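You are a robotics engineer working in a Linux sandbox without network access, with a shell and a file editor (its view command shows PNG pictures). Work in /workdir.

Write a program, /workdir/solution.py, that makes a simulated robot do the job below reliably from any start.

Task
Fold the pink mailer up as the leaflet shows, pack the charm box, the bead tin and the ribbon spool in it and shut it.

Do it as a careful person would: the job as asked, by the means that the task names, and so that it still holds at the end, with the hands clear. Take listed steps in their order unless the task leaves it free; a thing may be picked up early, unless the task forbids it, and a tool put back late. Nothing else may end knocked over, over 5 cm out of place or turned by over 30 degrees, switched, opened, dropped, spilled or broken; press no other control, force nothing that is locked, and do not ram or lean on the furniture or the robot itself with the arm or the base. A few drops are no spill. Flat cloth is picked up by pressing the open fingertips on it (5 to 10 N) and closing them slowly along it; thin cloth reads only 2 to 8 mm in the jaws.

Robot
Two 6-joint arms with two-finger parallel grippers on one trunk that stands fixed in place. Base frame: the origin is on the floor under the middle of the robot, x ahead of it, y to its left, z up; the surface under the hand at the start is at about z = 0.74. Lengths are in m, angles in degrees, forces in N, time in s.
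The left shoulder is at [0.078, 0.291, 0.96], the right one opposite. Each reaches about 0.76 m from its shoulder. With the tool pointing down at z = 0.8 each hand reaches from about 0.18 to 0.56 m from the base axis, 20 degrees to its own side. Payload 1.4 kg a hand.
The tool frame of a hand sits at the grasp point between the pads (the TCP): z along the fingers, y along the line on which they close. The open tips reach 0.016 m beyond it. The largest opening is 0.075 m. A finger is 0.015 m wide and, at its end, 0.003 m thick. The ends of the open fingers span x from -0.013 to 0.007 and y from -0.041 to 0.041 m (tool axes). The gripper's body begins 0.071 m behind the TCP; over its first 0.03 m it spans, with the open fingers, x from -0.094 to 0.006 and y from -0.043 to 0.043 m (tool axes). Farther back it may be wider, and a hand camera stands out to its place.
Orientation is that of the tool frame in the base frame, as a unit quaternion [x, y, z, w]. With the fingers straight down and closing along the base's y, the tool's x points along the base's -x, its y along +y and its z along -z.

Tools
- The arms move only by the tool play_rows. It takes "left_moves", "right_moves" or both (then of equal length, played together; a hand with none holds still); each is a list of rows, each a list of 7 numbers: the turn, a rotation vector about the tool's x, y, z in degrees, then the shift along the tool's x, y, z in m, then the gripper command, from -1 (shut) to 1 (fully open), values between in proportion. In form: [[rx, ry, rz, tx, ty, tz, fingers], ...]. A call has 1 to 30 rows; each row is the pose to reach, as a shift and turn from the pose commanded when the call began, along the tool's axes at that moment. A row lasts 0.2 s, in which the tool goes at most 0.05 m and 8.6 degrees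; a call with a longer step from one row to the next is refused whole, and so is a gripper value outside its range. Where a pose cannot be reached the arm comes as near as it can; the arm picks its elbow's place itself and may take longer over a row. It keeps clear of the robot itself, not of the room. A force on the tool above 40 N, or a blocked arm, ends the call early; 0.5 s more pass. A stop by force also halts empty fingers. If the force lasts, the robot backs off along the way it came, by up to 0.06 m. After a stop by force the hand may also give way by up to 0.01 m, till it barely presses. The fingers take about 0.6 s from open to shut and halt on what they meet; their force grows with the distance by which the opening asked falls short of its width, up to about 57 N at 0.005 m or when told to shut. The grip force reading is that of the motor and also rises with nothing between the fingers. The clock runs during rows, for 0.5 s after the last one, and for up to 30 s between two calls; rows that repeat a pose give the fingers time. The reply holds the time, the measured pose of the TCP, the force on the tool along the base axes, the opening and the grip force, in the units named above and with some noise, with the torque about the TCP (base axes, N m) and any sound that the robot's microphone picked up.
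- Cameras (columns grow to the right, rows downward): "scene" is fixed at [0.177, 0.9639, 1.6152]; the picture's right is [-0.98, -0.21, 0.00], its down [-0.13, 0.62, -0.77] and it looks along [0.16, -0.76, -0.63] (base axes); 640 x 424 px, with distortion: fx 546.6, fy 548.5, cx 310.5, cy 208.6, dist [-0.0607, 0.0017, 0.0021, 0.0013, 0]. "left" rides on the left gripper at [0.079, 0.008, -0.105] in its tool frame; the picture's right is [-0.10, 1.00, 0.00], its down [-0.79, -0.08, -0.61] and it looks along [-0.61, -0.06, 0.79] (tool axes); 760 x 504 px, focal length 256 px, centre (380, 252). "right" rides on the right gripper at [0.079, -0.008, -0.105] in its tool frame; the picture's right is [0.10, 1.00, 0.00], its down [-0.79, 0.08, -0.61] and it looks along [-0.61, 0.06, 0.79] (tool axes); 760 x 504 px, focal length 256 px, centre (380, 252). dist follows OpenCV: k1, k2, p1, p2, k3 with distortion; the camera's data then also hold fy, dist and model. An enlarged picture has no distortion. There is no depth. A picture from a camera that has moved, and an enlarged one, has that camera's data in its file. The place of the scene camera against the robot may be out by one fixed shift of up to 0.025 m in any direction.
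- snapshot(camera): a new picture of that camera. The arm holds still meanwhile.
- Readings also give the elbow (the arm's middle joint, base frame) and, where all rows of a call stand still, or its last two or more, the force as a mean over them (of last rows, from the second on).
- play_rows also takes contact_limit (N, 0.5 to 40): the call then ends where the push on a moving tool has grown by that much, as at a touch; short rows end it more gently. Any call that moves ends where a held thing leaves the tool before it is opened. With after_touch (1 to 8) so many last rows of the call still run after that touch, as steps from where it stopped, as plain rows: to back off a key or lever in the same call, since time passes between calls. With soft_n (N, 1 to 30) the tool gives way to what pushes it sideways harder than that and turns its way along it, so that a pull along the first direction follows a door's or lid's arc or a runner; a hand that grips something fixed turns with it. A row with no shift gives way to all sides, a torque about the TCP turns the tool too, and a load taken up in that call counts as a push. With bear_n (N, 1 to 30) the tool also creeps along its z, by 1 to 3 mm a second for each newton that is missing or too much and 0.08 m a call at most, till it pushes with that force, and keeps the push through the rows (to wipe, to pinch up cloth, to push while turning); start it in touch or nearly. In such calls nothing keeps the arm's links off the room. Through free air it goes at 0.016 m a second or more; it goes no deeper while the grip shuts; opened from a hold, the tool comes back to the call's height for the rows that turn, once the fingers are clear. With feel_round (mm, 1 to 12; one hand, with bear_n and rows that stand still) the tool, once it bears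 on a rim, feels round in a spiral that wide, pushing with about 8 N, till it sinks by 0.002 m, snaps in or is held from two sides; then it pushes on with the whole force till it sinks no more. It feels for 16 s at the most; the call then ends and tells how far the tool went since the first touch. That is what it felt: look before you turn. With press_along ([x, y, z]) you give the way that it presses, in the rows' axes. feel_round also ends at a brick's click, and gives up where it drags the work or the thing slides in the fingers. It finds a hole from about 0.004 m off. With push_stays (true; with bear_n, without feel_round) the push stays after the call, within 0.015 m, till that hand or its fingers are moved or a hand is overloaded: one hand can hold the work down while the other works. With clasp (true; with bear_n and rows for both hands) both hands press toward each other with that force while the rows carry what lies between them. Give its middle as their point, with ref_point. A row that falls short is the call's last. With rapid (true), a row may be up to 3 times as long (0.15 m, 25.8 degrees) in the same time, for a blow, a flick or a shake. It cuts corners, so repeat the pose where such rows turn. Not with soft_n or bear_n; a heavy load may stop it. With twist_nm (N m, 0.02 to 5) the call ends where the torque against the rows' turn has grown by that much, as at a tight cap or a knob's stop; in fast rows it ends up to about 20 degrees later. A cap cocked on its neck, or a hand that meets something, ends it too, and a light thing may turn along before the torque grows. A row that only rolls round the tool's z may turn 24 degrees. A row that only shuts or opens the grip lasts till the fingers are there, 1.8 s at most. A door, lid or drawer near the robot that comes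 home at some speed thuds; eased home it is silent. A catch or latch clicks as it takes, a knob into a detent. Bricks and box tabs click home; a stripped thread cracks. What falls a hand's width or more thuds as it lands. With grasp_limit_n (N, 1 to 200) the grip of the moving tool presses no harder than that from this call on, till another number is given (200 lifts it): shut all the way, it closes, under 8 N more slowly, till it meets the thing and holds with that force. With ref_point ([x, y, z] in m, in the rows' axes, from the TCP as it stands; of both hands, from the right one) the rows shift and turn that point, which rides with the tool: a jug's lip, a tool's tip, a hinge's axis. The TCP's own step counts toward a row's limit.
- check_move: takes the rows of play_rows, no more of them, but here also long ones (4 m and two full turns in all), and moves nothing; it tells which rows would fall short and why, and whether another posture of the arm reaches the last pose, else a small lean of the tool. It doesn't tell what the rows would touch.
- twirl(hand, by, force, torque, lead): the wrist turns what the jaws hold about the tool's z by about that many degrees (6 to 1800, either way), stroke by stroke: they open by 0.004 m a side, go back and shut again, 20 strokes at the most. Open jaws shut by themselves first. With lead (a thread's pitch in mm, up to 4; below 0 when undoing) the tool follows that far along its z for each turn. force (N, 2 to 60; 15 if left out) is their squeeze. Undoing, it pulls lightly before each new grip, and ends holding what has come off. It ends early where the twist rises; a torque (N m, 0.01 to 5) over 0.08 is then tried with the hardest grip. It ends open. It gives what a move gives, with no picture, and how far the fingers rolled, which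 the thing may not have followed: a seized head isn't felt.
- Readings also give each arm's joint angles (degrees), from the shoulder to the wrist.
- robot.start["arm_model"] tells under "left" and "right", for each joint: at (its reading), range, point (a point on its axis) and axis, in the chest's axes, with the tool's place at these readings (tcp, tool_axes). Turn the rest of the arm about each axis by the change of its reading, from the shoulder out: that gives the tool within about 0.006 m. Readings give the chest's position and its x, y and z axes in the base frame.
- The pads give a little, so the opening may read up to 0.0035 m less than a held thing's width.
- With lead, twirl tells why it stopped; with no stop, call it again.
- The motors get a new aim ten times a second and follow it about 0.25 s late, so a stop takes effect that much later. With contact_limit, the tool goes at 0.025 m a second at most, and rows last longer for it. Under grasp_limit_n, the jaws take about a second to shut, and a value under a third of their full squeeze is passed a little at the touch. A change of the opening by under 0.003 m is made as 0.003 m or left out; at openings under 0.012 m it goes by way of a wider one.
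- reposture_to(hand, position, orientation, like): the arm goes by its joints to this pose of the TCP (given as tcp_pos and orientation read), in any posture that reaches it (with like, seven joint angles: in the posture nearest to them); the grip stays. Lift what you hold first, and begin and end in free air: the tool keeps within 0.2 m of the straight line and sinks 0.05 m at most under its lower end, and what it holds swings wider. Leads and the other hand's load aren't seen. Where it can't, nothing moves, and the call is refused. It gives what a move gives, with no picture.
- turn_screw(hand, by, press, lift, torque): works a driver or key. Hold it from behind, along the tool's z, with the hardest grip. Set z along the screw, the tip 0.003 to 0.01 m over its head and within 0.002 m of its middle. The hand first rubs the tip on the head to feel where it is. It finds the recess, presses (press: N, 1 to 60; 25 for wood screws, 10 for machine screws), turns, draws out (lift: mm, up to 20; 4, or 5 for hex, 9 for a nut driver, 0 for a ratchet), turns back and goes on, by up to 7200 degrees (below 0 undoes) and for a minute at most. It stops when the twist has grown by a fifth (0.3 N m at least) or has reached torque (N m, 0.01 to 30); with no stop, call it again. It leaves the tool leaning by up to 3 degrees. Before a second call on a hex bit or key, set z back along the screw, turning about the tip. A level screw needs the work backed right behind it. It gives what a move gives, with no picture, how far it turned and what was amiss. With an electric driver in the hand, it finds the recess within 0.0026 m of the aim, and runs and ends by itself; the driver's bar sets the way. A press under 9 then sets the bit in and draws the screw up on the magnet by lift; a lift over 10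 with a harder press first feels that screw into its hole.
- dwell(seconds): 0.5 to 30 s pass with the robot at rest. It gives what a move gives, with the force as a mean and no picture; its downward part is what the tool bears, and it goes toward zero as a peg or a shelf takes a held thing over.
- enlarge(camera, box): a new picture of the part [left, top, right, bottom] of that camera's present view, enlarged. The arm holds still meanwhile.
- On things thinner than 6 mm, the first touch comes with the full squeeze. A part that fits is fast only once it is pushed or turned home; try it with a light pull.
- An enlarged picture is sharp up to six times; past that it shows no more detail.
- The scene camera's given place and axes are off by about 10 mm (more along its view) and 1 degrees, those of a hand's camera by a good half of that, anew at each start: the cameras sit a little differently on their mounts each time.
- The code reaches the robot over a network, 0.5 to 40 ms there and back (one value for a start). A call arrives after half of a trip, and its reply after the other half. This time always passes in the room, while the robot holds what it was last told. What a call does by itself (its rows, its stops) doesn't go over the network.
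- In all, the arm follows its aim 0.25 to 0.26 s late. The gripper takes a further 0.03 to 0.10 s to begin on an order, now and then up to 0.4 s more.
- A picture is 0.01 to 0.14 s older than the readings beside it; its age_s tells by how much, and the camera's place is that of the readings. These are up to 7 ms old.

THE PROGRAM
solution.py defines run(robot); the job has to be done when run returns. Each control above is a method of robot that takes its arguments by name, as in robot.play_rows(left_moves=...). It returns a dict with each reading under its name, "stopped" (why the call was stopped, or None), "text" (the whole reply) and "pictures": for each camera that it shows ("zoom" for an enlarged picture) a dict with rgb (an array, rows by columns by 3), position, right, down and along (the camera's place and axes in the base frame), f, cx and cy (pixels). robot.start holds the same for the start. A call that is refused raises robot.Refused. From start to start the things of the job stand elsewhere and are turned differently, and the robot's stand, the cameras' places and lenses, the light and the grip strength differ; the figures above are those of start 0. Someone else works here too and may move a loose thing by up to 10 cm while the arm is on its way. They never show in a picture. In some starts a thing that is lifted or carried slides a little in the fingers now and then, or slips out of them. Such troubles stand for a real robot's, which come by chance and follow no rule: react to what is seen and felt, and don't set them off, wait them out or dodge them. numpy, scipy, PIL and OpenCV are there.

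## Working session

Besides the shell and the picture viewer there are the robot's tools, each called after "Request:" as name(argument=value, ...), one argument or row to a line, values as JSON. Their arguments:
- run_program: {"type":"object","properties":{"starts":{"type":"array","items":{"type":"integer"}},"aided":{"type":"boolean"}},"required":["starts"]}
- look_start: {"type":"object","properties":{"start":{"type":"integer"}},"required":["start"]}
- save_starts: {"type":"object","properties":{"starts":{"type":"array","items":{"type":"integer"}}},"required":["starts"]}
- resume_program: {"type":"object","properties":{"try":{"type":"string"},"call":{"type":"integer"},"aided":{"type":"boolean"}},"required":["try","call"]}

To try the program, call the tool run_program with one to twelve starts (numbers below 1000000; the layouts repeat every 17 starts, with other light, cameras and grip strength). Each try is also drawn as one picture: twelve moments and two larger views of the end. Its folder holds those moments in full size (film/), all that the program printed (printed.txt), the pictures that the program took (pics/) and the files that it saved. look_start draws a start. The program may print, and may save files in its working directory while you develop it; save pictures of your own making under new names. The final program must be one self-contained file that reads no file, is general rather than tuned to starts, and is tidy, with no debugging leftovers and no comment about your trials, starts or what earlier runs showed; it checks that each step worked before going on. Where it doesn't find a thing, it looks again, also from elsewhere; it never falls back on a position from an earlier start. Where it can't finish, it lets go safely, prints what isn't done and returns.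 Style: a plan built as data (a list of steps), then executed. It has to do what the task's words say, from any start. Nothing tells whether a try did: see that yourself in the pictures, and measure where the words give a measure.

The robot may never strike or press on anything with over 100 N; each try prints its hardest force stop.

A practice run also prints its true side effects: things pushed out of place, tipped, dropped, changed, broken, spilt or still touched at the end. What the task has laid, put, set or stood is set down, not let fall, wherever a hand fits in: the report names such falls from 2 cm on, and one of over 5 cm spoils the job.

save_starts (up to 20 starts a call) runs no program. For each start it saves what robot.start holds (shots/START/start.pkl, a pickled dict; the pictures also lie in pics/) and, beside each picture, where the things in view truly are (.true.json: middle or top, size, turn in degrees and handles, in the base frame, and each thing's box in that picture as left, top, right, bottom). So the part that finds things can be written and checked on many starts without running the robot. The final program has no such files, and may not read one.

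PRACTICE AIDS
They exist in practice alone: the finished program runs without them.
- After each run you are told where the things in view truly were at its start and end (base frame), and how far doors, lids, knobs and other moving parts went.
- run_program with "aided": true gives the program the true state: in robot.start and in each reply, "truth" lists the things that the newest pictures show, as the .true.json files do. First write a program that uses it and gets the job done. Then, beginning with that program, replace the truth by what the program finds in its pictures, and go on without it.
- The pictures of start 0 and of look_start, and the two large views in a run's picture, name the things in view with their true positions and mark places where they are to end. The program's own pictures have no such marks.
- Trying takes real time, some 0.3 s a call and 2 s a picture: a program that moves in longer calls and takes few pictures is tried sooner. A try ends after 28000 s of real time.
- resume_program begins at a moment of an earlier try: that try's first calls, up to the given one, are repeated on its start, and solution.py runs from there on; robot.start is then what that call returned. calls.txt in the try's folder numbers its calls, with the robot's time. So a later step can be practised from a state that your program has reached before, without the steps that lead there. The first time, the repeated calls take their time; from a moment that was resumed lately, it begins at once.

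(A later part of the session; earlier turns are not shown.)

```bash
cd /workdir; cat src/a_geom.py src/b_arm.py src/c_box.py
```

```text
from collections import Counter, namedtuple
from copy import copy
from functools import partial
from itertools import product

import cv2
import numpy as np
from scipy.linalg import block_diag
from scipy.ndimage import map_coordinates
from scipy.optimize import least_squares
from scipy.spatial.transform import Rotation

SIDES = ("left", "right")
SIGN = {"left": 1, "right": -1}
OTHER = {"left": "right", "right": "left"}
TABLE = 0.740
X, Y, Z = np.eye(3)


class Trouble(Exception):
    """A step did not come out as it should."""


# ---------------------------------------------------------------- geometry

def unit(v):
    v = np.asarray(v, float)
    return v / np.linalg.norm(v)


def sin(degrees):
    return np.sin(np.radians(degrees))


def cos(degrees):
    return np.cos(np.radians(degrees))


def blend(x, xs, rows):
    """Rows given at xs, interpolated at x."""
    return np.array([np.interp(x, xs, column) for column in np.transpose(rows)])


def pose(R=None, p=(0, 0, 0)):
    T = np.eye(4)
    if R is not None:
        T[:3, :3] = R
    T[:3, 3] = p
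    return T


def inv(T):
    return pose(T[:3, :3].T, -T[:3, :3].T @ T[:3, 3])


def app(T, points):
    return np.asarray(points, float) @ T[:3, :3].T + T[:3, 3]


def app_each(poses, point):
    return (np.asarray(poses) @ np.r_[point, 1])[:, :3]


def rot(axis, degrees):
    x, y, z = unit(axis)
    K = np.array([[0, -z, y], [z, 0, -x], [-y, x, 0]])
    return np.eye(3) + sin(degrees) * K + (1 - cos(degrees)) * K @ K


def about(point, axis, degrees):
    R = rot(axis, degrees)
    return pose(R, point - R @ np.asarray(point, float))


def rotvec(R):
    return Rotation.from_matrix(R).as_rotvec()


def nudge(v):
    """The pose of a turn v[:3] (degrees) and a shift v[3:] (mm)."""
    return pose(Rotation.from_rotvec(v[:3], degrees=True).as_matrix(), np.asarray(v[3:]) / 1000)


def frame(z, x):
    """Axes with the given z, and an x as near the given one as may be."""
    z, x = unit(z), np.asarray(x, float)
    x = unit(x - z * (x @ z))
    return np.column_stack([x, np.cross(z, x), z])


def between(A, B, t):
    turn = Rotation.from_rotvec(t * rotvec(A[:3, :3].T @ B[:3, :3])).as_matrix()
    return pose(A[:3, :3] @ turn, A[:3, 3] + t * (B[:3, 3] - A[:3, 3]))


def apart(A, B):
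    """Distance and angle between two poses."""
    return np.linalg.norm(A[:3, 3] - B[:3, 3]), np.degrees(np.linalg.norm(rotvec(A[:3, :3].T @ B[:3, :3])))


def shifted(T, by):
    return pose(None, by) @ T


def back(T, distance):
    return T @ pose(None, (0, 0, -distance))


def bearing(v):
    return np.degrees(np.arctan2(v[1], v[0]))


def on_table(x, y, yaw):
    return pose(rot(Z, yaw), (x, y, TABLE))


def heading(T):
    return bearing(T[:, 0])


def downward(p, yaw=0.0, pitch=0.0, roll=0.0):
    """A tool pose with the fingers down, then leant forward (pitch) and to the left (roll), and turned."""
    return pose(rot(Z, yaw) @ rot(Y, -pitch) @ rot(X, roll) @ frame(-Z, -X), p)


# ---------------------------------------------------------------- arms

JOINTS = [0, 1, 3, 4, 5, 6]
WRIST = (-0.044, 0, -0.167)                                 # places in the tool's axes
TIP = (0, 0, 0.016)
BULGES = [(0.084, 0, -0.118), (-0.078, 0, -0.085), WRIST]
PLATE = (0.175, 0.86)                                       # x and z of the upper front edge of the plate under the arms
JOINT_LAG = np.array([0.2, 0.75, 0.55, 0.45, 0.45, 0.38])   # degrees by which friction holds each joint back
STIFFNESS = np.array([80, 80, 80, 10, 10, 10])              # N m per radian
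MOST_GIVE = (0.114, 18.5)                                   # with more than this (m, degrees) an arm counts as blocked
BACKLASH = np.array([0.16, 0.03, 0.0, 0.0, 0.0, 0.05])      # degrees by which each link trails its motor
# Expected spread of what is calibrated: camera mount, arm base, joint zeros, sag per N m.
SPREAD = np.array([0.8, 0.8, 0.8, 8, 8, 14, 0.3, 0.3, 0.3, 10, 5, 3, 1, 1, 1.5, 2, 1.5, 1, 0.1, 0.15, 0.4, 0.4])
AHEAD = 9   # which of them is the shift of the arm's base along x


class Arm:
    """Kinematics of one arm, with the difference between where it reads and where it truly is."""

    def __init__(self, start, side):
        model = start["arm_model"][side]
        chest = pose(None, (0, 0, start["chest position"][2]))
        self.side = side
        self.rest = np.array(model["at"])[JOINTS]
        self.limits = np.array(model["range"])[JOINTS]
        self.points = app(chest, np.array(model["point"])[JOINTS])
        self.axes = np.array([unit(a) for a in np.array(model["axis"])[JOINTS]])
        self.tool = pose(frame(model["tool_axes"][2], model["tool_axes"][0]), app(chest, model["tcp"]))
        self.command = self.reading(start)
        picture = Picture(start["pictures"][side])
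        self.given_mount, self.focal, self.centre = inv(self.command) @ picture.pose, picture.focal, picture.centre
        self.q = self.wanted = self.solve(self.command, self.rest)[0]
        self.lead = np.zeros(6)
        self.push = np.zeros(3)
        self.trailing = np.zeros(6)
        self.opening = start[side + "_gripper_width"]
        self.calibrate(np.zeros(len(SPREAD)))

    def calibrate(self, values):
        self.values = values
        self.mount = self.given_mount @ nudge(values[:6])
        self.base = pose(None, self.points[0]) @ nudge(values[6:12]) @ pose(None, -self.points[0])
        self.zeros = values[12:18]
        self.sag = np.r_[0, values[18:22], 0]

    def reading(self, reply):
        return pose(Rotation.from_quat(reply[self.side + "_orientation"]).as_matrix(), reply[self.side + "_tcp_pos"])

    def chain(self, q):
        """The tool's pose, and a point and the direction of each joint's axis."""
        T, points, axes = np.eye(4), [], []
        for point, axis, turn in zip(self.points, self.axes, q - self.rest):
            points.append(app(T, point))
            axes.append(T[:3, :3] @ axis)
            T = T @ about(point, axis, turn)
        return T @ self.tool, np.array(points), np.array(axes)

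    def solve(self, T, q):
        """Joint angles near q that read as the pose T, and by how much they miss it."""
        q = np.array(q, float)
        for _ in range(30):
            now, points, axes = self.chain(q)
            miss = np.r_[T[:3, 3] - now[:3, 3], 0.2 * rotvec(T[:3, :3] @ now[:3, :3].T)]
            if np.linalg.norm(miss) < 2e-5:
                break
            J = np.vstack([np.cross(axes, now[:3, 3] - points).T, 0.2 * axes.T])
            step = np.linalg.solve(J.T @ J + 1e-5 * np.eye(6), J.T @ miss)
            q += np.degrees(step * min(1, 0.4 / np.abs(step).max()))
            q[2] = np.clip(q[2], 1, 178)
        return q, np.linalg.norm(miss)

    def weight(self, q):
        """The torque that the links' weight puts on each joint."""
        T, points, axes = self.chain(q)
        middles = np.vstack([(points[1:4] + points[2:5]) / 2, app(T, [(-0.044, 0, -0.15), (-0.035, 0, -0.085)])])
        pull = np.outer([1.4, 1.0, 0.45, 0.4, 0.7], -9.8 * Z)
        torques = np.einsum("jlk,jk->jl", np.cross(middles[None] - points[:, None], pull[None]), axes)
        return (torques * np.triu(np.ones((6, 5)), -1)).sum(1)

    def true_pose(self, q, trailing=0.0, weight=None):
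        weight = self.weight(q) if weight is None else weight
        return self.base @ self.chain(q + self.zeros + self.sag * weight - BACKLASH * trailing)[0]

    def joints_for(self, T, near):
        """The readings at which the tool truly has the pose T, and the degrees left to the nearest joint stop."""
        q, miss = self.solve(inv(self.base) @ T, near + self.zeros)
        q = q - self.zeros - self.sag * self.weight(q)
        room = np.minimum(q - self.limits[:, 0], self.limits[:, 1] - q)
        room[2] -= 15
        return q, (room.min() if miss < 1e-3 else -90.0)

    def give(self, q, force):
        """The degrees by which the joints give way when the fingertips push with this force."""
        T, points, axes = self.chain(q)
        return np.degrees(np.cross(axes, app(T, TIP) - points) @ force / STIFFNESS)

    def felt(self):
        """The force with which the fingertips push, as the joints' give tells it."""
        T, points, axes = self.chain(self.q)
        levers = np.cross(axes, app(T, TIP) - points) / (STIFFNESS * JOINT_LAG)[:, None]
        return self.push + np.linalg.lstsq(levers, np.radians(self.wanted - self.q) / JOINT_LAG, rcond=None)[0]

    def posture(self, T):
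        swivel = bearing(app(T, WRIST) - self.points[0]) * self.axes[0, 2]
        return self.joints_for(T, np.array([swivel, 30, 100, 50, 90, 0]))

    def room(self, T):
        """The degrees left to the nearest joint stop, or the millimetres between the hand and the robot's own plate."""
        q, degrees = self.posture(T)
        gaps = np.maximum(app(self.chain(q)[0], BULGES)[:, ::2] - PLATE, 0)
        return min(degrees, 1000 * np.linalg.norm(gaps, axis=1).min() - 20)

    def swing(self, goals):
        """Poses on the way to each goal in turn along which the joints turn evenly."""
        path, q = [], self.wanted
        for goal in goals:
            before, q = q, self.posture(goal)[0]
            count = int(np.abs(q - before).max() / 12) + 1
            path += [self.true_pose(before + (q - before) * k / count) for k in range(1, count)] + [goal]
        return path

    @property
    def pose(self):
        return self.true_pose(self.q, self.trailing)

    @property
    def aim(self):
        return self.true_pose(self.wanted)


class Rig:
    """The robot, moved in true poses of the tools."""

    def __init__(self, robot):
        self.robot = robot
        self.reply = robot.start
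        self.clicks = 0
        self.arms = {side: Arm(robot.start, side) for side in SIDES}

    def call(self, name, **arguments):
        reply = getattr(self.robot, name)(**arguments)
        if "clock" in reply:
            self.reply = reply
            self.clicks += sum(line.count("click") for line in reply["text"].splitlines() if line.startswith("heard"))
            for arm in self.arms.values():
                arm.q = arm.solve(arm.reading(reply), np.array(reply[arm.side + "_joint angles"])[JOINTS])[0]
        return reply

    def width(self, side):
        return self.reply[side + "_gripper_width"]

    @staticmethod
    def row_counts(arm, path, pushes, step):
        """How many rows it takes to get on to each pose of the path."""
        distances, angles = np.transpose([apart(A, B) for A, B in zip([arm.aim, *path], path)])
        changes = np.linalg.norm(np.diff([arm.push, *pushes], axis=0), axis=1)
        counts = np.maximum((distances + 0.002 * changes) / step, (angles + changes) / min(6.0, 400 * step))
        return np.maximum(np.ceil(counts), 1)

    @staticmethod
    def plan_rows(arm, path, pushes, counts):
        """For each row on the way through the poses of path: joints wanted, their lead, the push and the command."""
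        rows, last, q, lead, pushed, command = [], arm.aim, arm.wanted, arm.lead, arm.push, arm.command
        for goal, push, count in zip(path, pushes, counts):
            for t in np.arange(1, count + 1) / count:
                new, room = arm.joints_for(between(last, goal, t), q)
                if room < -6:
                    raise Trouble(f"the {arm.side} hand cannot reach {np.round(goal[:3, 3], 3)}")
                force = pushed + t * (push - pushed)
                lead = np.clip(lead + 2 * (new - q), -JOINT_LAG, JOINT_LAG)
                q = new
                force = force / max(1, *np.divide(apart(arm.chain(q)[0], arm.chain(q + arm.give(q, force))[0]), MOST_GIVE))
                before, command = command, arm.chain(q + lead + arm.give(q, force))[0]
                parts = int(max(np.divide(apart(before, command), (0.045, 8)))) + 1
                rows += [(q, lead, force, between(before, command, (k + 1) / parts)) for k in range(parts)]
            last, pushed = goal, push
        return rows

    def move(self, paths, pushes=None, step=0.03, opening=None, linger=0, carrying=False, **options):
        """Take the hands along their paths (side: poses), pushing as told (side: forces); paths of one length keep in step.
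        A hand without a path keeps on as it is."""
        paths = {side: np.reshape(path, (-1, 4, 4)) for side, path in paths.items()}
        pushes = {side: np.broadcast_to((pushes or {}).get(side, 0.0), (len(path), 3)) for side, path in paths.items()}
        counts = {side: self.row_counts(self.arms[side], path, pushes[side], step) for side, path in paths.items()}
        plans = {side: [(arm.wanted, arm.lead, arm.push, arm.command)] for side, arm in self.arms.items()}
        for side, path in paths.items():
            in_step = np.max([other for other in counts.values() if len(other) == len(path)], axis=0)
            plans[side] = self.plan_rows(self.arms[side], path, pushes[side], in_step)
            if opening is not None:
                self.arms[side].opening = opening
        count = max(map(len, plans.values())) + linger
        for plan in plans.values():
            plan += plan[-1:] * (count - len(plan))
        for first in range(0, count, 30):
            parts = {side: plan[first:first + 30] for side, plan in plans.items()}
            for _ in range(3):
                stopped = self.play(parts, options)
                if not stopped:
                    break
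                if carrying or "left the tool" not in stopped:
                    raise Trouble(stopped)
                parts = self.rest_of(parts)

    def play(self, parts, options):
        moves = {side + "_moves": self.as_rows(self.arms[side], part) for side, part in parts.items()}
        check = self.call("check_move", **moves)["text"]
        if "fall short" in check:
            raise Trouble(check)
        stopped = self.call("play_rows", **moves, **options)["stopped"]
        for side, part in parts.items():
            self.note_command(self.arms[side], part, stopped)
        return stopped

    def rest_of(self, parts):
        """The rows that are left after a stop, led up to from the present commands."""
        misses = [[np.dot(apart(self.arms[side].chain(row[0])[0], self.arms[side].command), (1, 0.002)) for row in part]
                  for side, part in parts.items()]
        first, rest = np.sum(misses, axis=0).argmin(), {}
        for side, part in parts.items():
            *state, command = part[first]
            lead_in = [(*state, between(self.arms[side].command, command, t)) for t in (0.25, 0.5, 0.75)]
            rest[side] = (lead_in + part[first:])[-30:]
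        return rest

    @staticmethod
    def as_rows(arm, part):
        fingers = float(np.clip(arm.opening / 0.0375 - 1, -1, 1))
        steps = [inv(arm.command) @ row[-1] for row in part]
        return [[*np.degrees(rotvec(T[:3, :3])).tolist(), *T[:3, 3].tolist(), fingers] for T in steps]

    def note_command(self, arm, part, stopped):
        """After a stop the robot takes the measured pose for its command."""
        if stopped:
            arm.wanted, arm.lead, arm.push, arm.command = arm.q, np.zeros(6), np.zeros(3), arm.reading(self.reply)
        else:
            arm.wanted, arm.lead, arm.push, arm.command = part[-1]
        arm.trailing = arm.lead / JOINT_LAG

    def go(self, side, path, push=0.0, **options):
        self.move({side: path}, {side: push}, **options)

    def home_in(self, side, T, **options):
        """Go to a pose, and aim past it by as much as friction leaves the fingertips short of it."""
        self.go(side, T, linger=1, **options)
        short = (app(T, TIP) - app(self.arms[side].pose, TIP)) * (1, 1, 0)
        if np.linalg.norm(short) > 0.0015:
            self.go(side, shifted(T, np.clip(short, -0.005, 0.005)), linger=1, **options)

    def travel(self, side, goals, **options):
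        self.go(side, self.arms[side].swing(np.reshape(goals, (-1, 4, 4))), **options)

    def fingers(self, side, opening, **options):
        arm = self.arms[side]
        self.go(side, arm.aim, arm.push, opening=opening, linger=2, **options)
        return self.width(side)

    def look(self, side, box=None):
        """A picture from a hand's camera, with the calibrated pose of that camera."""
        if box is None:
            picture = Picture(self.call("snapshot", camera=side)["pictures"][side])
        else:
            picture = Picture(self.call("enlarge", camera=side, box=box)["pictures"]["zoom"])
        arm = self.arms[side]
        picture.pose = arm.pose @ arm.mount
        return picture


# ---------------------------------------------------------------- the mailer
# Its axes: origin on the table under the middle of its floor, x from the front wall to the lid, y to the left.

CARD = 0.003


def mirrored(half):
    return half + [(x, -y) for x, y in half[::-1]]


def make_panels():
    """For each panel: its parent, its crease, and its corners in the flat blank, counter-clockwise."""
    table = [("floor", None, (0, 0), (1, 0), mirrored([(59, 93.3), (-59, 93.3)])),
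             ("front wall", "floor", (-59, 0), (-1, 0), mirrored([(-59, 90), (-120.8, 90)])),
             ("back wall", "floor", (59, 0), (1, 0), mirrored([(121.5, 90), (59, 90)])),
             ("lid", "back wall", (122.2, 0), (1, 0), mirrored([(234, 82.3), (122.2, 82.3)])),
             ("tuck flap", "lid", (234, 0), (1, 0), mirrored([(291, 56.8), (286, 69), (272.2, 76.7), (234, 76.7)]))]
    ear = [(61.4, 90), (118.7, 90), (116.8, 118.5), (103, 143.4), (65.4, 143.4)]
    for side, s in SIGN.items():
        for name, parent, crease, corners in (
                ("front ear", "front wall", (-90, 90), [(-x, y) for x, y in ear[::-1]]),
                ("back ear", "back wall", (90, 90), ear),
                ("outer wall", "floor", (0, 93.3), [(-59.8, 93.3), (59.8, 93.3), (59.8, 156.3), (-59.8, 156.3)]),
                ("wall top", side + " outer wall", (0, 156.3), [(-56, 156.3), (56, 156.3), (56, 163.3), (-56, 163.3)]),
                ("inner wall", side + " wall top", (0, 163.3), [(-55.6, 163.3), (55.6, 163.3), (52.8, 222.3), (-52.8, 222.3)]),
                ("lid wing", "lid", (175, 82.3), [(122.5, 82.3), (227.6, 82.3), (209.4, 134.7), (171.4, 134.7), (153.2, 123.5),
                                                  (137.6, 110.4), (127.2, 96.8)])):
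            table.append((f"{side} {name}", parent, (crease[0], s * crease[1]), (0, s), [(x, s * y) for x, y in corners[::s]]))
    return {name: Panel(parent, crease, out, corners) for name, parent, crease, out, corners in table}


class Panel:
    """Its own axes: origin in the middle of its crease, x away from the crease, z out of its inner face."""

    def __init__(self, parent, crease, out, corners):
        self.parent = parent
        self.flat = pose(frame(Z, (*out, 0)), (*np.divide(crease, 1000), CARD / 2))
        self.corners = app(inv(self.flat), np.c_[np.divide(corners, 1000), np.full(len(corners), CARD / 2)])


PANELS = make_panels()
WINGS = [side + " lid wing" for side in SIDES]
END_WALLS = ["front wall", "back wall"]


def ears(side, angle):
    return {f"{side} {end} ear": angle for end in ("front", "back")}


def side_wall(side):
    """The angles of a side wall that is locked over its ears."""
    return {**ears(side, 90), side + " outer wall": 90, side + " wall top": 81, side + " inner wall": 99}


def fold(angles):
    """The pose of each panel in the mailer's axes, with the creases at these angles (0 where none is given).
    The angle "tipped" is that by which the whole has tipped over the crease of its back wall."""
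    poses, moved = {}, {None: about(PANELS["back wall"].flat[:3, 3], Y, angles.get("tipped", 0.0))}
    for name, panel in PANELS.items():
        poses[name] = moved[panel.parent] @ panel.flat @ pose(rot(Y, -angles.get(name, 0.0)))
        moved[name] = poses[name] @ inv(panel.flat)
    return poses
```

```bash
cd /workdir; cat src/g_bench.py
```

```text
# ---------------------------------------------------------------- what the hands can do to the mailer

PARKED = {"left": downward((0.28, 0.33, 0.97)), "right": downward((0.28, -0.45, 0.97))}

# Where on the table the arms do each step best: x, y, heading, and what of the mailer lies flat meanwhile.
CROSS, BOX = rectangle(0.06, 0.222), rectangle(0.065, 0.095)
STATIONS = {"pry": (0.375, -0.195, -26, OUTLINE),
            "fold": (0.375, -0.12, -65, OUTLINE[OUTLINE[:, 0] > -0.06]),
            "right ears": (0.375, -0.195, -9, CROSS),
            "left ears": (0.36, -0.195, -3, CROSS),
            "right side": (0.362, -0.195, 4, CROSS),
            "left side": (0.368, -0.185, -2, BOX),
            "pack": (0.33, -0.035, -12, np.array(mirrored([(0.11, 0.14), (0.06, 0.14), (-0.065, 0.1)]))),
            "wings": (0.33, -0.08, 13, BOX),
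            "shut": (0.468, -0.095, -11, BOX)}


def grip(x, y, lean, flip):
    """The tool's pose in a panel's axes, with its tips at x, y. Without lean (toward y) they point at the crease."""
    z = np.array([-cos(lean), sin(lean), 0])
    R = np.column_stack([np.cross(flip * Z, z), flip * Z, z])
    return pose(R, np.array([x, y, 0]) - R @ TIP)


class Bench(Rig):
    """The robot at the mailer, whose pose is self.M. Points, directions and forces are given in the mailer's axes."""

    def __init__(self, robot):
        super().__init__(robot)
        self.M, self.angles = None, {}
        self.sure = False                         # whether the last look bore that out
        self.doubted = None                       # its pose when a glance last told that it had been moved
        self.rolled, self.latched = set(), set()  # the sides that have been rolled over, and those whose tabs have clicked in
        self.holder = None                        # the hand that holds the mailer down, and its force
        self.busy = dict.fromkeys(SIDES, False)   # the hands that are at the mailer
        self.tray, self.edge = None, None         # the tray's pose, and an x at which there is table for certain
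        self.tries, self.attempt = Counter(), 1

    def demand(self, condition, otherwise):
        if not condition:
            raise Trouble(otherwise)

    def manages(self, what, action, *arguments):
        try:
            action(*arguments)
        except (Trouble, self.robot.Refused) as trouble:
            print(f"Trouble as it went to {what}: {trouble}")
            return False
        return True

    def perform(self, step):
        """Try a step, take the hands off if it goes wrong, and look at what has come of it."""
        self.tries[step.what] += 1
        self.attempt = self.tries[step.what]
        if not self.manages(step.what, step.action, self):
            self.manages("let go", self.stand_off)
        if self.M is not None and not self.manages("look", self.see, step.outcome):
            self.manages("raise the hands", self.rise)
            self.manages("look", self.see, step.outcome)

    def angle(self, name):
        return self.angles.get(name, 0.0)

    def vec(self, v):
        return np.asarray(v, float) @ self.M[:3, :3].T

    def panel(self, name, changes=None):
        """A panel's pose in the mailer's axes, with some creases at other angles than they have now."""
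        return fold({**self.angles, **(changes or {})})[name]

    def place(self, name, changes=None, M=None):
        return (self.M if M is None else M) @ self.panel(name, changes)

    def hand(self, point, z, x, at=TIP):
        """The tool's pose that has its point `at` on `point`, its z along z and its x about along x."""
        R = frame(z, x)
        return self.M @ pose(R, np.asarray(point, float) - R @ at)

    def off(self, T, by):
        return shifted(T, self.vec(by))

    # looking

    def viewpoint(self, side, target, offsets, askance=0):
        """A pose from which the camera faces the target, past the fingers: from the first offset (back, outward, up)
        that is in easy reach."""
        arm, best = self.arms[side], (-np.inf, None)
        for ahead, aside, up in offsets:
            sight = np.array([ahead, -SIGN[side] * aside, -up])
            for swivel, turn in product((0, 30, -30, 60), (askance, -askance)):
                R = frame(sight, rot(Z, SIGN[side] * swivel) @ (sight * (-1, -1, 0))) @ rot(X, turn) @ rot(Y, 19)
                T = pose(R, target - sight - R @ arm.mount[:3, 3])
                room = min(arm.room(T), 500 * (T[0, 3] - 0.2))
                if room > 12:
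                    return T
                best = max(best, (room, T), key=lambda pair: pair[0])
        return best[1]

    def lookout(self, side, higher=0.0):
        offsets = product((0.13, 0.2, 0.07), (0.26 - higher, 0.33), (0.31 + higher, 0.26))
        return self.viewpoint(side, app(self.M, (0.04, 0, 0.04)), offsets, 16)

    def see(self, outcome=None):
        """Bring the free hands to their lookouts and find the mailer's pose and its creases' angles anew; if in doubt,
        or if it has gone far, once more. The outcome holds the angles that creases were meant to take since the last look."""
        free = [side for side in SIDES if not self.busy[side]]
        for higher, margin in ((0, 0.04), (0.05, 0.15)):
            self.move({side: self.arms[side].swing([self.lookout(side, higher)]) for side in free}, step=0.04, linger=1)
            expected, around = self.M, np.vstack([self.outline(), self.outline(outcome)])
            self.estimate([self.look_at(side, around, margin) for side in free], outcome or {})
            if self.sure and apart(expected, self.M)[0] < 0.05:
                return

    def glance(self, side):
        """Make sure, from where the hand is, that the mailer has not been moved in the meantime.
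        If a good look has just shown such an alarm to be false, this view is not asked again."""
        doubted, self.doubted = self.doubted, None
        if (doubted is None or apart(doubted, self.M)[0] > 0.007) and not in_place(self.look(side), self.M, self.angles):
            self.doubted = self.M
            raise Trouble("the mailer has been moved")

    def outline(self, changes=None):
        return np.vstack([app(self.M @ T, PANELS[name].corners) for name, T in fold({**self.angles, **(changes or {})}).items()])

    def look_at(self, side, points, margin):
        """A picture enlarged to the surroundings of these points."""
        arm = self.arms[side]
        local = app(inv(arm.pose @ arm.mount), points)
        depth = np.maximum(local[:, 2:], 0.05)
        pixels, pad = arm.centre + arm.focal * local[:, :2] / depth, arm.focal * margin / depth
        low, high = (pixels - pad).min(0), (pixels + pad).max(0)
        half = arm.centre * min(1, ((high - low) / 2 / arm.centre).max())
        middle = np.clip((low + high) / 2, half, 2 * arm.centre - half)
        return self.look(side, np.r_[middle - half, middle + half].astype(int).tolist())

    def estimate(self, pictures, outcome):
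        self.M, self.angles, agreement = track(pictures, self.M, self.angles, outcome, self.locked())
        self.sure = agreement > 0.75

    def locked(self):
        """The creases that cannot move, or cannot be seen any more."""
        names = [name for side in self.latched for name in side_wall(side)]
        return names + END_WALLS * (len(self.latched) == 2) + WINGS * int(self.angle("lid") > 45)

    # moving

    def clear(self, M, outline):
        """The pose M, as much farther to the right as it takes for the outline to stay clear of the tray."""
        points = edge_marks(np.c_[outline, 0 * outline[:, 0]])[0]
        while np.linalg.norm(np.maximum(np.abs(app(inv(self.tray) @ M, points)[:, :2]) - TRAY_HALF, 0), axis=1).min() < 0.012:
            M = shifted(M, -0.005 * Y)
        return M

    def station(self, name):
        x, y, yaw, outline = STATIONS[name]
        return self.clear(on_table(max(x, self.edge + (0.1 if name == "pry" else 0.055)), y, yaw), outline)

    def is_at(self, name, distance=0.02, angle=6):
        return max(np.divide(apart(self.M, self.station(name)), (distance, angle))) < 1

    def route(self, name):
        goal = self.station(name)
        count = int(max(np.divide(apart(self.M, goal), (0.01, 4)))) + 1
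        return [self.clear(between(self.M, goal, (k + 1) / count), STATIONS[name][3]) for k in range(count)]

    def carry(self, station):
        """Slide the mailer to a station with the hands that are at it."""
        if self.is_at(station, 0.006, 2):
            return
        way, held = self.route(station), {side: inv(self.M) @ self.arms[side].aim for side in SIDES if self.busy[side]}
        self.move({side: [M @ G for M in [self.M, *way]] for side, G in held.items()}, dict.fromkeys(held, -1 * Z), step=0.025, linger=1)
        self.M = way[-1]
        if self.holder:
            self.press(self.holder[0], self.arms[self.holder[0]].aim, self.holder[1])

    def come(self, side, goals, opening):
        """Take a hand through these poses. The other one, unless it is at work on the mailer, makes room."""
        goals = {side: np.reshape(goals, (-1, 4, 4))}
        if not self.busy[OTHER[side]]:
            goals[OTHER[side]] = [PARKED[OTHER[side]]]
        self.arms[side].opening = opening
        self.move({side: self.arms[side].swing(poses) for side, poses in goals.items()}, linger=1)

    def approach(self, side, goals, opening):
        self.come(side, goals, opening)
        if not any(self.busy.values()):
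            self.glance(side)
        self.busy[side] = True

    def leave(self, side, path, **options):
        self.go(side, path, **options)
        self.busy[side] = False
        if self.holder and self.holder[0] == side:
            self.holder = None

    def press(self, side, T, force):
        """Hold the mailer down with the hand at this pose."""
        self.go(side, T, -force * Z, step=0.015, linger=1)
        self.holder = side, force

    def work(self, side, path, pushes=0.0, opening=None, **options):
        """Move one hand, pushing as told; a hand that holds the mailer down leans against that push."""
        if opening is not None:
            self.arms[side].opening = opening
        path = np.reshape(path, (-1, 4, 4))
        paths, pushes = {side: path}, {side: self.vec(np.broadcast_to(pushes, (len(path), 3)))}
        if self.holder and self.holder[0] != side:
            other, force = self.holder
            paths[other], pushes[other] = self.arms[other].aim, -force * Z - 0.5 * pushes[side][-1] * (1, 1, 0)
        self.move(paths, pushes, **options)

    def lag(self, side, direction):
        """By how much the fingertips are short of their aim, in this direction."""
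        return (app(self.arms[side].aim, TIP) - app(self.arms[side].pose, TIP)) @ self.vec(direction)

    def insist(self, side, stages, least, most):
        """Go to each stage's pose, pushing in its direction as hard as it takes, within limits."""
        for T, direction in stages:
            for _ in range(3):
                force = np.clip(self.arms[side].felt() @ self.vec(direction), least, most)
                self.work(side, T, force * direction, step=0.015)
                if self.lag(side, direction) < 0.005 or force == most:
                    break

    def pinch(self, side, name, G, run_up=0.05, opening=0.04):
        T = self.place(name) @ G
        early = shifted(back(T, run_up + 0.02), 0.03 * Z)
        self.approach(side, [early] * int(self.arms[side].room(early) > 3) + [back(T, run_up)], opening)
        self.go(side, T, step=0.02, linger=1)
        self.demand(0.0012 < self.fingers(side, 0, grasp_limit_n=200) < 0.005, f"the {side} hand has missed the {name}")

    def let_go(self, side, run_up=0.07, opening=0.04):
        arm = self.arms[side]
        self.go(side, arm.aim)
        self.fingers(side, opening)
        self.leave(side, back(arm.aim, run_up))

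    def stand_off(self):
        """Take the hands off whatever they are at, out along their fingers and up."""
        for side in sorted(SIDES, key=lambda side: bool(self.holder) and self.holder[0] == side):
            arm = self.arms[side]
            if not self.busy[side]:
                continue
            self.manages("ease off", self.go, side, arm.pose)
            if self.width(side) > 0.001:
                self.manages("open the hand", self.fingers, side, min(self.width(side) + 0.015, 0.075))
            for distance, rise in ((0.06, 0.05), (0.06, 0.0), (0.03, 0.03), (0.0, 0.05)):
                out = back(arm.aim, distance)
                if self.manages("draw back", self.go, side, [out, shifted(out, rise * Z)]):
                    break
        self.busy, self.holder = dict.fromkeys(SIDES, False), None

    def rise(self):
        for side, arm in self.arms.items():
            self.manages("raise a hand", self.go, side, [back(arm.pose, 0.04), shifted(back(arm.pose, 0.04), 0.06 * Z)])
```

```bash
cd /workdir; cat src/h_fold.py
```

```text
# ---------------------------------------------------------------- folding the blank into a box

# The tool's z and x with a front ear at 55, 105 and 170 degrees.
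FRONT_EAR_HANDS = {
    "left": [(0.2, -0.7, -0.67, 0, 0.7, -0.7), (0.1, -0.74, -0.67, 0.1, 0.66, -0.7), (-0.14, -0.72, -0.68, 0.25, 0.66, -0.7)],
    "right": [(0.1, 0.56, -0.82, 0, 0.8, 0.6), (0, 0.56, -0.83, -0.2, 0.8, 0.58), (-0.15, 0.56, -0.82, -0.2, 0.8, 0.58)]}
# Rolling a side wall over: angles of its top and inner wall, the finger's place on the inner wall, tilt, push in and down.
ROLLING = [(12, 8, 0.017, 35, 5, 2), (24, 10, 0.0165, 35, 5.5, 3.5), (38, 12, 0.0155, 35, 5.3, 5.5), (62, 15, 0.014, 32, 4.5, 8.5),
           (85, 20, 0.0135, 28, 3, 11), (72, 10, 0.018, 25, 2, 2)]
# Then down round the double wall: height of the tips, opening, tilt, push in and down.
SINKING = [(0.066, 0.046, 8, 2, 2), (0.044, 0.046, 0, 2, 5), (0.03, 0.038, 0, 1, 5), (0.023, 0.038, 0, 0, 2), (0.023, 0.034, 0, 0, 0),
           (0.023, 0.028, 0, 0, 0)]
# From there to where the inner finger lies over the top: height of the outer fingertip and tilt, and the opening.
HOOKING, HOOK = [(0.022, 0), (0.036, 15), (0.046, 30), (0.05, 45)], 0.026
DOUBLE_WALL = 0.009
OVER_SLOTS = 0.0095   # the opening at which the jaws hold the inner wall's tabs over their slots


class Folding(Bench):

    def slide(self):
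        """Press two fingertips on the flat blank and slide it. They slip a third of the way, so they go farther."""
        goal = self.station("pry")
        share = 1 / max(1, *np.divide(apart(self.M, goal), (0.09, 30)))
        goal = self.clear(between(self.M, goal, share), OUTLINE)
        way = [between(self.M, goal, t) for t in np.linspace(0, 1.45, 9)]

        def on(side, spot):
            poses = []
            for M in way:
                point = app(M, (spot[0], SIGN[side] * spot[1], CARD))
                out = (point - self.arms[side].points[0]) * (1, 1, 0)
                R = frame(unit(out) * np.interp(np.linalg.norm(out), (0.42, 0.66), (0, 0.9)) - Z, -out)
                poses.append(pose(R, point - R @ TIP))
            return poses

        def fit(side, poses):
            slipped = app(inv(self.M), app(poses[4], TIP))[:2].tolist()
            return (cv2.pointPolygonTest(np.float32(OUTLINE), slipped, False) > 0 or poses[0][2, 2] < -0.95) and all(
                T[0, 3] > max(0.25, self.edge + 0.01) and self.arms[side].room(T) > 6 for T in poses[::4])

        spots = [(0, 0.205), (0.03, 0.17), (0.04, 0.12), (0.1, 0.11), (0.19, 0.11), (0.25, 0.05), (-0.09, 0.11), (-0.03, 0.06)]
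        choices = [[poses for poses in (on(side, spot) for spot in spots) if fit(side, poses)] for side in SIDES]
        self.demand(all(choices), "the blank is out of reach")
        paths = dict(zip(SIDES, max(product(*choices), key=lambda pair: pair[0][4][1, 3] - pair[1][4][1, 3])))
        self.move({side: self.arms[side].swing([shifted(path[0], 0.08 * Z)]) for side, path in paths.items()}, opening=0)
        self.glance("right")
        self.busy = dict.fromkeys(SIDES, True)
        self.move({side: shifted(path[0], 0.01 * Z) for side, path in paths.items()})
        self.move({side: path[0] for side, path in paths.items()}, dict.fromkeys(SIDES, -5 * Z), step=0.007, linger=1)
        self.move(paths, {side: 2 * unit(path[-1][:3, 3] - path[0][:3, 3]) - 5 * Z for side, path in paths.items()},
                  step=0.015, linger=2)
        self.move({side: [path[-1], shifted(path[-1], 0.08 * Z)] for side, path in paths.items()})
        self.M, self.busy = goal, dict.fromkeys(SIDES, False)

    def pin_back_wall(self, z, x):
        T = self.hand((0.105, -0.015, CARD), z, x)
        self.approach("right", shifted(T, 0.07 * Z), 0)
        self.go("right", shifted(T, 0.008 * Z))
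        self.go("right", T, -3 * Z, step=0.01)
        self.press("right", T, 22)

    def unpin(self):
        T = self.arms["right"].aim
        self.leave("right", [T, shifted(T, 0.08 * Z)])

    def pry(self):
        """With the back wall pinned, push on the blank's front edge and lift it by friction, which starts the crease."""
        opening, force = 0.05, 4.5 + 1.5 * self.attempt

        def at(angle, radius, tilt=6, rise=0.0):
            point = (0.059 - radius * cos(angle), 0.055, radius * sin(angle) + rise)
            return self.hand(point, (sin(tilt), -0.35, -cos(tilt)), Y, (0, -opening / 2, TIP[2]))

        def lift(top):
            angles = np.linspace(10, top, 6)
            self.work("left", [at(a, 0.178, 6 + 0.3 * a) for a in angles],
                      [rot(Y, a) @ (force, 0, min(a / 8, 2)) for a in angles], step=0.025)

        self.pin_back_wall((-0.08, 0.28, -0.96), (-0.3, -0.95, 0))
        self.approach("left", at(0, 0.195, 15, 0.1), opening)
        self.work("left", at(0, 0.187, rise=0.006), linger=1)
        self.work("left", [at(0, 0.186)] * 2, [0 * Z, -2 * Z], step=0.01)
        self.work("left", at(0, 0.18), (3, 0, -2), step=0.01)
        self.work("left", at(0, 0.18), (force, 0, -4))
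        self.demand(any(self.manages("lift the blank", lift, top) for top in (58, 53, 48)), "the hands are in each other's way")
        self.work("left", [at(29, 0.179, 12), at(29, 0.2, 12)], [rot(Y, 29) @ (0.4 * force, 0, 0), 0 * Z], step=0.015)
        self.leave("left", at(29, 0.2, 12, 0.05))
        self.unpin()

    def tip_up(self):
        """Get a finger under the lifted front and push the floor up past upright, so that it stays tipped."""
        def finger(point, share=0.0):
            return self.hand(point, blend(share, (0, 1), [(0.6, -0.35, -0.72), (0.86, -0.4, -0.31)]), (-0.28, 1, 0))

        angles = np.linspace(16, 102, 10)
        walls = [self.panel("front wall", {"tipped": a}) for a in angles]
        path = [finger(app(P, (0.043, -0.06, np.interp(a, (16, 46), (-0.024, -0.005)))), (a - 16) / 30) for a, P in zip(angles, walls)]
        self.pin_back_wall((-0.25, 0.28, -0.93), (-0.1, -1, 0))
        self.approach("left", finger((-0.135, 0.12, 0.1)), 0)
        self.work("left", [finger((-0.14, 0.125, 0.025)), finger((-0.105, 0.11, 0.016)), finger((-0.098, 0.06, 0.016))], step=0.015)
        self.work("left", path, [np.interp(a, (16, 46), (0.5, 1.5)) * P[:3, 2] for a, P in zip(angles, walls)], step=0.02)
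        self.call("dwell", seconds=2)
        self.work("left", path[:2:-1])
        self.leave("left", [self.off(path[3], (-0.03, 0.04, 0)), self.off(path[3], (-0.05, 0.12, 0.12))])
        self.unpin()

    def fold_front(self):
        """Take the front wall, set the floor down where the hand can turn well, and bend the wall far over."""
        G, tipped, now = grip(0.033, -0.055, -28, -1), self.angle("tipped"), self.angle("front wall")
        self.pinch("right", "front wall", G)
        way = self.route("fold")
        shares = np.linspace(0, 1, len(way) + 1)[1:]
        self.go("right", [self.place("front wall", {"tipped": tipped * (1 - t), "front wall": now + (68 - now) * t}, M) @ G
                          for t, M in zip(shares, way)], np.outer(shares, -3 * Z), step=0.02)
        self.M, self.angles["tipped"] = way[-1], 0

        def at(*angles):
            return [self.place("front wall", {"front wall": a}) @ G for a in angles]

        self.go("right", at(80, 100, 120, 140, 148), np.outer((4, 4, 7, 7, 9), -Z))
        self.call("dwell", seconds=10)
        self.go("right", at(125, 105, 86), -2 * Z)
        self.let_go("right")

    def hold_front(self, side, G, angle):
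        self.pinch(side, "front wall", G)
        self.angles["front wall"] = angle
        self.press(side, self.place("front wall") @ G, 10)

    def fold_back(self):
        """Take the lid and bend the back wall far over by it."""
        G = grip(0.08, -0.065, 33, 1)

        def at(*pairs):
            return [self.place("lid", {"back wall": wall, "lid": lid}) @ G for wall, lid in pairs]

        self.hold_front("left", grip(0.032, -0.06, -15, -1), 72)
        self.see()
        self.pinch("right", "lid", G, 0.07)
        angles = [a for a in (55, 70, 85, 100, 115, 130, 146) if a > self.angle("back wall")]
        self.work("right", at(*((a, min(self.angle("lid"), 100 - a)) for a in angles)),
                  [blend(a, (55, 85, 115, 146), [(-3, 0, -1), (-3, 0, -3), (-3, 0, -8), (-1, 0, -14)]) for a in angles], step=0.02)
        self.call("dwell", seconds=10)
        self.work("right", at((120, -30), (100, -22), (86, -18)))
        self.let_go("right", 0.08)
        self.let_go("left")

    def turn_round(self):
        """Slide the mailer by its front wall to where each hand can work on one side."""
        G = grip(0.032, 0, 0, -1)
        self.pinch("right", "front wall", G)
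        self.carry("right ears")
        self.let_go("right", 0.08)

    def hold_front_from(self, side, angle):
        self.hold_front(side, grip(0.032, -SIGN[side] * 0.055, SIGN[side] * 27, SIGN[side]), angle)

    def ear_is_in(self, name):
        return 80 < self.angle(name) < 118

    def fold_ears(self, side):
        self.hold_front_from(OTHER[side], 83)
        self.carry(side + " ears")
        for end in ("back", "front"):
            if not self.ear_is_in(f"{side} {end} ear"):
                self.see()
                self.fold_ear(side, end)
        self.let_go(OTHER[side])

    def fold_ear(self, side, end):
        """Sweep an ear round with a fingertip until it almost lies on its wall; it springs back to about square."""
        name, s = f"{side} {end} ear", SIGN[side]

        def at(angle):
            if end == "front":
                axes, height = blend(angle, (55, 105, 170), FRONT_EAR_HANDS[side]), np.interp(angle, (30, 90), (0.022, 0.032))
            else:
                turn = np.interp(angle, (20, 70, 160), (0, 10, 50))
                axes, height = (sin(turn), -s * cos(turn), -0.9, -cos(turn), -s * sin(turn), 0), 0.02
            P = self.panel(name, {name: angle})
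            point = app(P, (np.interp(angle, (30, 90), (0.044, 0.041)), 0, -0.007))
            return self.hand(point + P[:3, 1] * (height - point[2]) / P[2, 1], axes[:3], axes[3:])

        angles = (-10, 20, 40, 60, 80, 100, 120, 140, 155, 165 if end == "front" else 170)
        self.approach(side, self.off(at(-33), (0.05 if end == "front" else -0.06, s * 0.07, 0.06)), 0)
        self.work(side, [self.off(at(-33), (0, s * 0.04, 0.005)), at(-33)])
        self.work(side, [at(a) for a in angles], [(1.3 if a < 150 else 2) * self.panel(name, {name: a})[:3, 2] for a in angles],
                  step=0.015)
        self.call("dwell", seconds=5)
        self.leave(side, [at(a) for a in (150, 120, 95, 75)] + [self.off(at(75), (0, s * 0.04, 0.07))])
        self.angles[name] = 98

    def straighten(self):
        """Stand the front wall upright, and push the back wall up from behind a wing of the lid."""
        def at(angle):
            return self.hand(app(self.panel("left lid wing", {"back wall": angle}), (0.036, 0.015, -0.01)), (0.2, -0.88, -0.42), -X)

        self.hold_front_from("right", 92)
        self.see()
        angles = np.linspace(self.angle("back wall"), 100, 4)
        behind = at(angles[0] - 8)
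        self.approach("left", self.off(behind, (-0.08, 0.08, 0.02)), 0)
        self.work("left", [self.off(behind, 0.045 * Y), behind])
        self.work("left", [at(a) for a in angles], [0.7 * self.panel("lid", {"back wall": a})[:3, 2] for a in angles], step=0.015)
        self.call("dwell", seconds=1)
        self.leave("left", [at(80), self.off(at(80), 0.05 * Y), self.off(at(80), (-0.03, 0.08, 0.04))])
        self.carry("right side")
        self.let_go("right")

    def side_hand(self, side, tilt, lean=22):
        """The tool's z for work on a side wall, tilted in across it and leant along it."""
        return np.array([sin(lean), -SIGN[side] * sin(tilt) * cos(lean), -cos(tilt) * cos(lean)])

    def astride(self, side, height, opening, tilt=0):
        """The pose with the jaws across a side wall and the outer finger on its outer face."""
        return self.hand((0, SIGN[side] * (0.0948 - opening / 2), height), self.side_hand(side, tilt), -X)

    def hold_side(self, T, force):
        self.approach("right", back(T, 0.07), 0.035)
        self.go("right", T, step=0.02, linger=1)
        self.demand(0.007 < self.fingers("right", 0.006, grasp_limit_n=200) < 0.012, "the right hand has missed the side wall")
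        self.press("right", T, force)

    def bring_box(self, station):
        self.hold_side(self.hand((-0.03, -0.0903, 0.04), self.side_hand("right", 0, 10), -X), 2)
        self.carry(station)
        self.let_go("right")

    def fold_side(self, side):
        """Raise a side wall, roll it over the ears and click its tabs into the floor. The other hand holds the box."""
        if side == "right":
            G = grip(-0.012, 0, 20, -1)
            self.pinch("left", "left lid wing", G, 0.085)
            self.press("left", self.arms["left"].aim, 8)
            self.angles.update({"back wall": 89, "lid": -19})
            self.press("left", self.place("left lid wing") @ G, 8)
        else:
            self.hold_side(self.astride("right", 0.03, DOUBLE_WALL), 6)
        self.see()
        clicks = self.clicks
        if side in self.rolled:
            self.carry(side + " side")
            self.catch_side(side)
        else:
            self.raise_side(side, *((0.028, 4) if side == "right" else (0.003, 9)))
            if side == "left":
                self.carry("left side")
            self.roll_side(side)
        self.latch_side(side, clicks + 2)
        self.let_go(OTHER[side], 0.1)

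    def raise_side(self, side, lift, roll):
        """The other hand lifts this side of the box off the table, so that a finger gets under the wall."""
        out, (other, force) = SIGN[side] * Y, self.holder
        held = self.arms[other].aim

        def finger(beyond, height, tilt):
            ahead = np.interp(height, (0.03, 0.1), (0.025, 0.005))
            return self.hand(ahead * X + out * (0.0933 + beyond) + height * Z, self.side_hand(side, tilt, 25), -X)

        self.approach(side, [finger(0.16, 0.1, 45), finger(0.155, 0.03, 50)], 0)
        self.go(other, [held, shifted(self.M @ about(-0.093 * out, X, roll * SIGN[side]) @ inv(self.M) @ held, lift * Z)], step=0.015)
        self.go(side, [finger(0.145, 0.02, 55), finger(0.116, 0.014, 55)], step=0.02)
        self.go(other, held, step=0.015)
        self.press(other, held, force)
        angles = np.array([15, 30, 45, 60, 75, 88])
        radii, tilts = np.interp(angles, (10, 60), (0.116, 0.1)), np.interp(angles, (40, 90), (50, 35))
        self.work(side, [finger(r * cos(a - 5), r * sin(a - 5), tilt) for a, r, tilt in zip(angles, radii, tilts)],
                  [1.2 * (Z * cos(a) - out * sin(a)) for a in angles], step=0.02)

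    def roll_side(self, side):
        """One finger pushes the inner wall over the top; then the two go down astride the double wall."""
        out, opening = SIGN[side] * Y, 0.034

        def at(top, inner, place, tilt, outer=90):
            P = self.panel(side + " inner wall", {side + " outer wall": outer, side + " wall top": top, side + " inner wall": inner})
            point = app(P, (place + 0.001 * (self.attempt - 1), 0, -CARD / 2))
            return self.hand(point, self.side_hand(side, tilt), -X, (0.007, -SIGN[side] * opening / 2, TIP[2]))

        self.work(side, at(3, 3, 0.019, 35, 78), -1.5 * out, opening, linger=1, step=0.015)
        for *where, inward, down in ROLLING:
            self.work(side, at(*where), -inward * out - down * Z, step=0.015)
            self.demand(self.lag(side, -out) < 0.007, "the finger has slipped off the side wall")
        self.rolled.add(side)
        for height, opening, tilt, inward, down in SINKING:
            self.work(side, self.astride(side, height, opening, tilt), -inward * out - down * Z, opening, step=0.015)

    def latch_side(self, side, clicks):
        """Stroke the inner wall down until its tabs are heard to click in; if they don't, press on its top in between."""
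        asked = OVER_SLOTS - 0.0002
        for number in range(3):
            if number:
                self.work(side, self.hooked(side, *HOOKING[0]), opening=HOOK, linger=1)
                self.work(side, [self.hooked(side, *stage) for stage in HOOKING[1:]], step=0.02)
                self.press_top(side)
            for opening in (0.023, 0.018):
                self.work(side, self.astride(side, 0.025, opening), opening=opening, linger=2)
            for _ in range(4):
                if self.clicks < clicks:
                    reached = self.stroke(side, asked, 4.5 + 2 * number)
                    asked += np.clip(0.7 * (OVER_SLOTS - 0.0001 * number - reached), -0.0005, 0.0005)
            if self.clicks >= clicks:
                self.latched.add(side)
                self.angles.update(side_wall(side), **dict.fromkeys(END_WALLS, 90))
                break
        self.fingers(side, 0.04)
        self.leave(side, self.off(self.arms[side].aim, (0.012, 0, 0.085)))

    def stroke(self, side, opening, force):
        """Close the jaws nearly on the double wall and draw them down. They stop a little off the opening that is asked:
        the one that they reach is returned."""
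        self.work(side, self.astride(side, 0.026, 0.0145), opening=0.0145, linger=1)
        self.work(side, self.astride(side, 0.026, opening), opening=opening, linger=4)
        closed = self.width(side)
        self.work(side, self.astride(side, 0.017, opening), -force * Z, step=0.01, linger=2)
        reached = (closed + self.width(side)) / 2
        self.work(side, self.astride(side, 0.019, opening), opening=0.0145, linger=1)
        return reached

    def hooked(self, side, height, tilt, opening=HOOK, outer=90):
        """The pose with the outer fingertip on the outer wall at this height, and the inner finger slanting over the top."""
        P = self.panel(side + " outer wall", {side + " outer wall": outer})
        return self.hand(app(P, (height, 0, -0.002)), self.side_hand(side, tilt), -X, (0, SIGN[side] * opening / 2, TIP[2]))

    def press_top(self, side):
        for force in (4, 8, 12):
            self.work(side, self.hooked(side, 0.036, 45), -force * Z, step=0.01, linger=2)
            self.demand(self.lag(side, Z) < 0.008, "the side wall is not under the finger")
        self.work(side, [self.hooked(side, *stage) for stage in HOOKING[::-1]], step=0.02)

    def catch_side(self, side):
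        """Push a rolled wall that has sprung open upright again, and hook the inner finger over it."""
        inward, now = -1.5 * SIGN[side] * Y, self.angle(side + " outer wall")
        path = [self.hooked(side, 0.05, 45 + (90 - outer) / 5, 0.07, outer) for outer in np.linspace(now - 12, 90, 5)]
        self.approach(side, self.off(path[0], (0, SIGN[side] * 0.04, 0.03)), 0.07)
        self.work(side, path, inward, step=0.015)
        for opening in (0.058, 0.046, 0.036, HOOK):
            self.work(side, self.hooked(side, 0.05, 45, opening), inward)
            self.fingers(side, opening)
        self.press_top(side)
```

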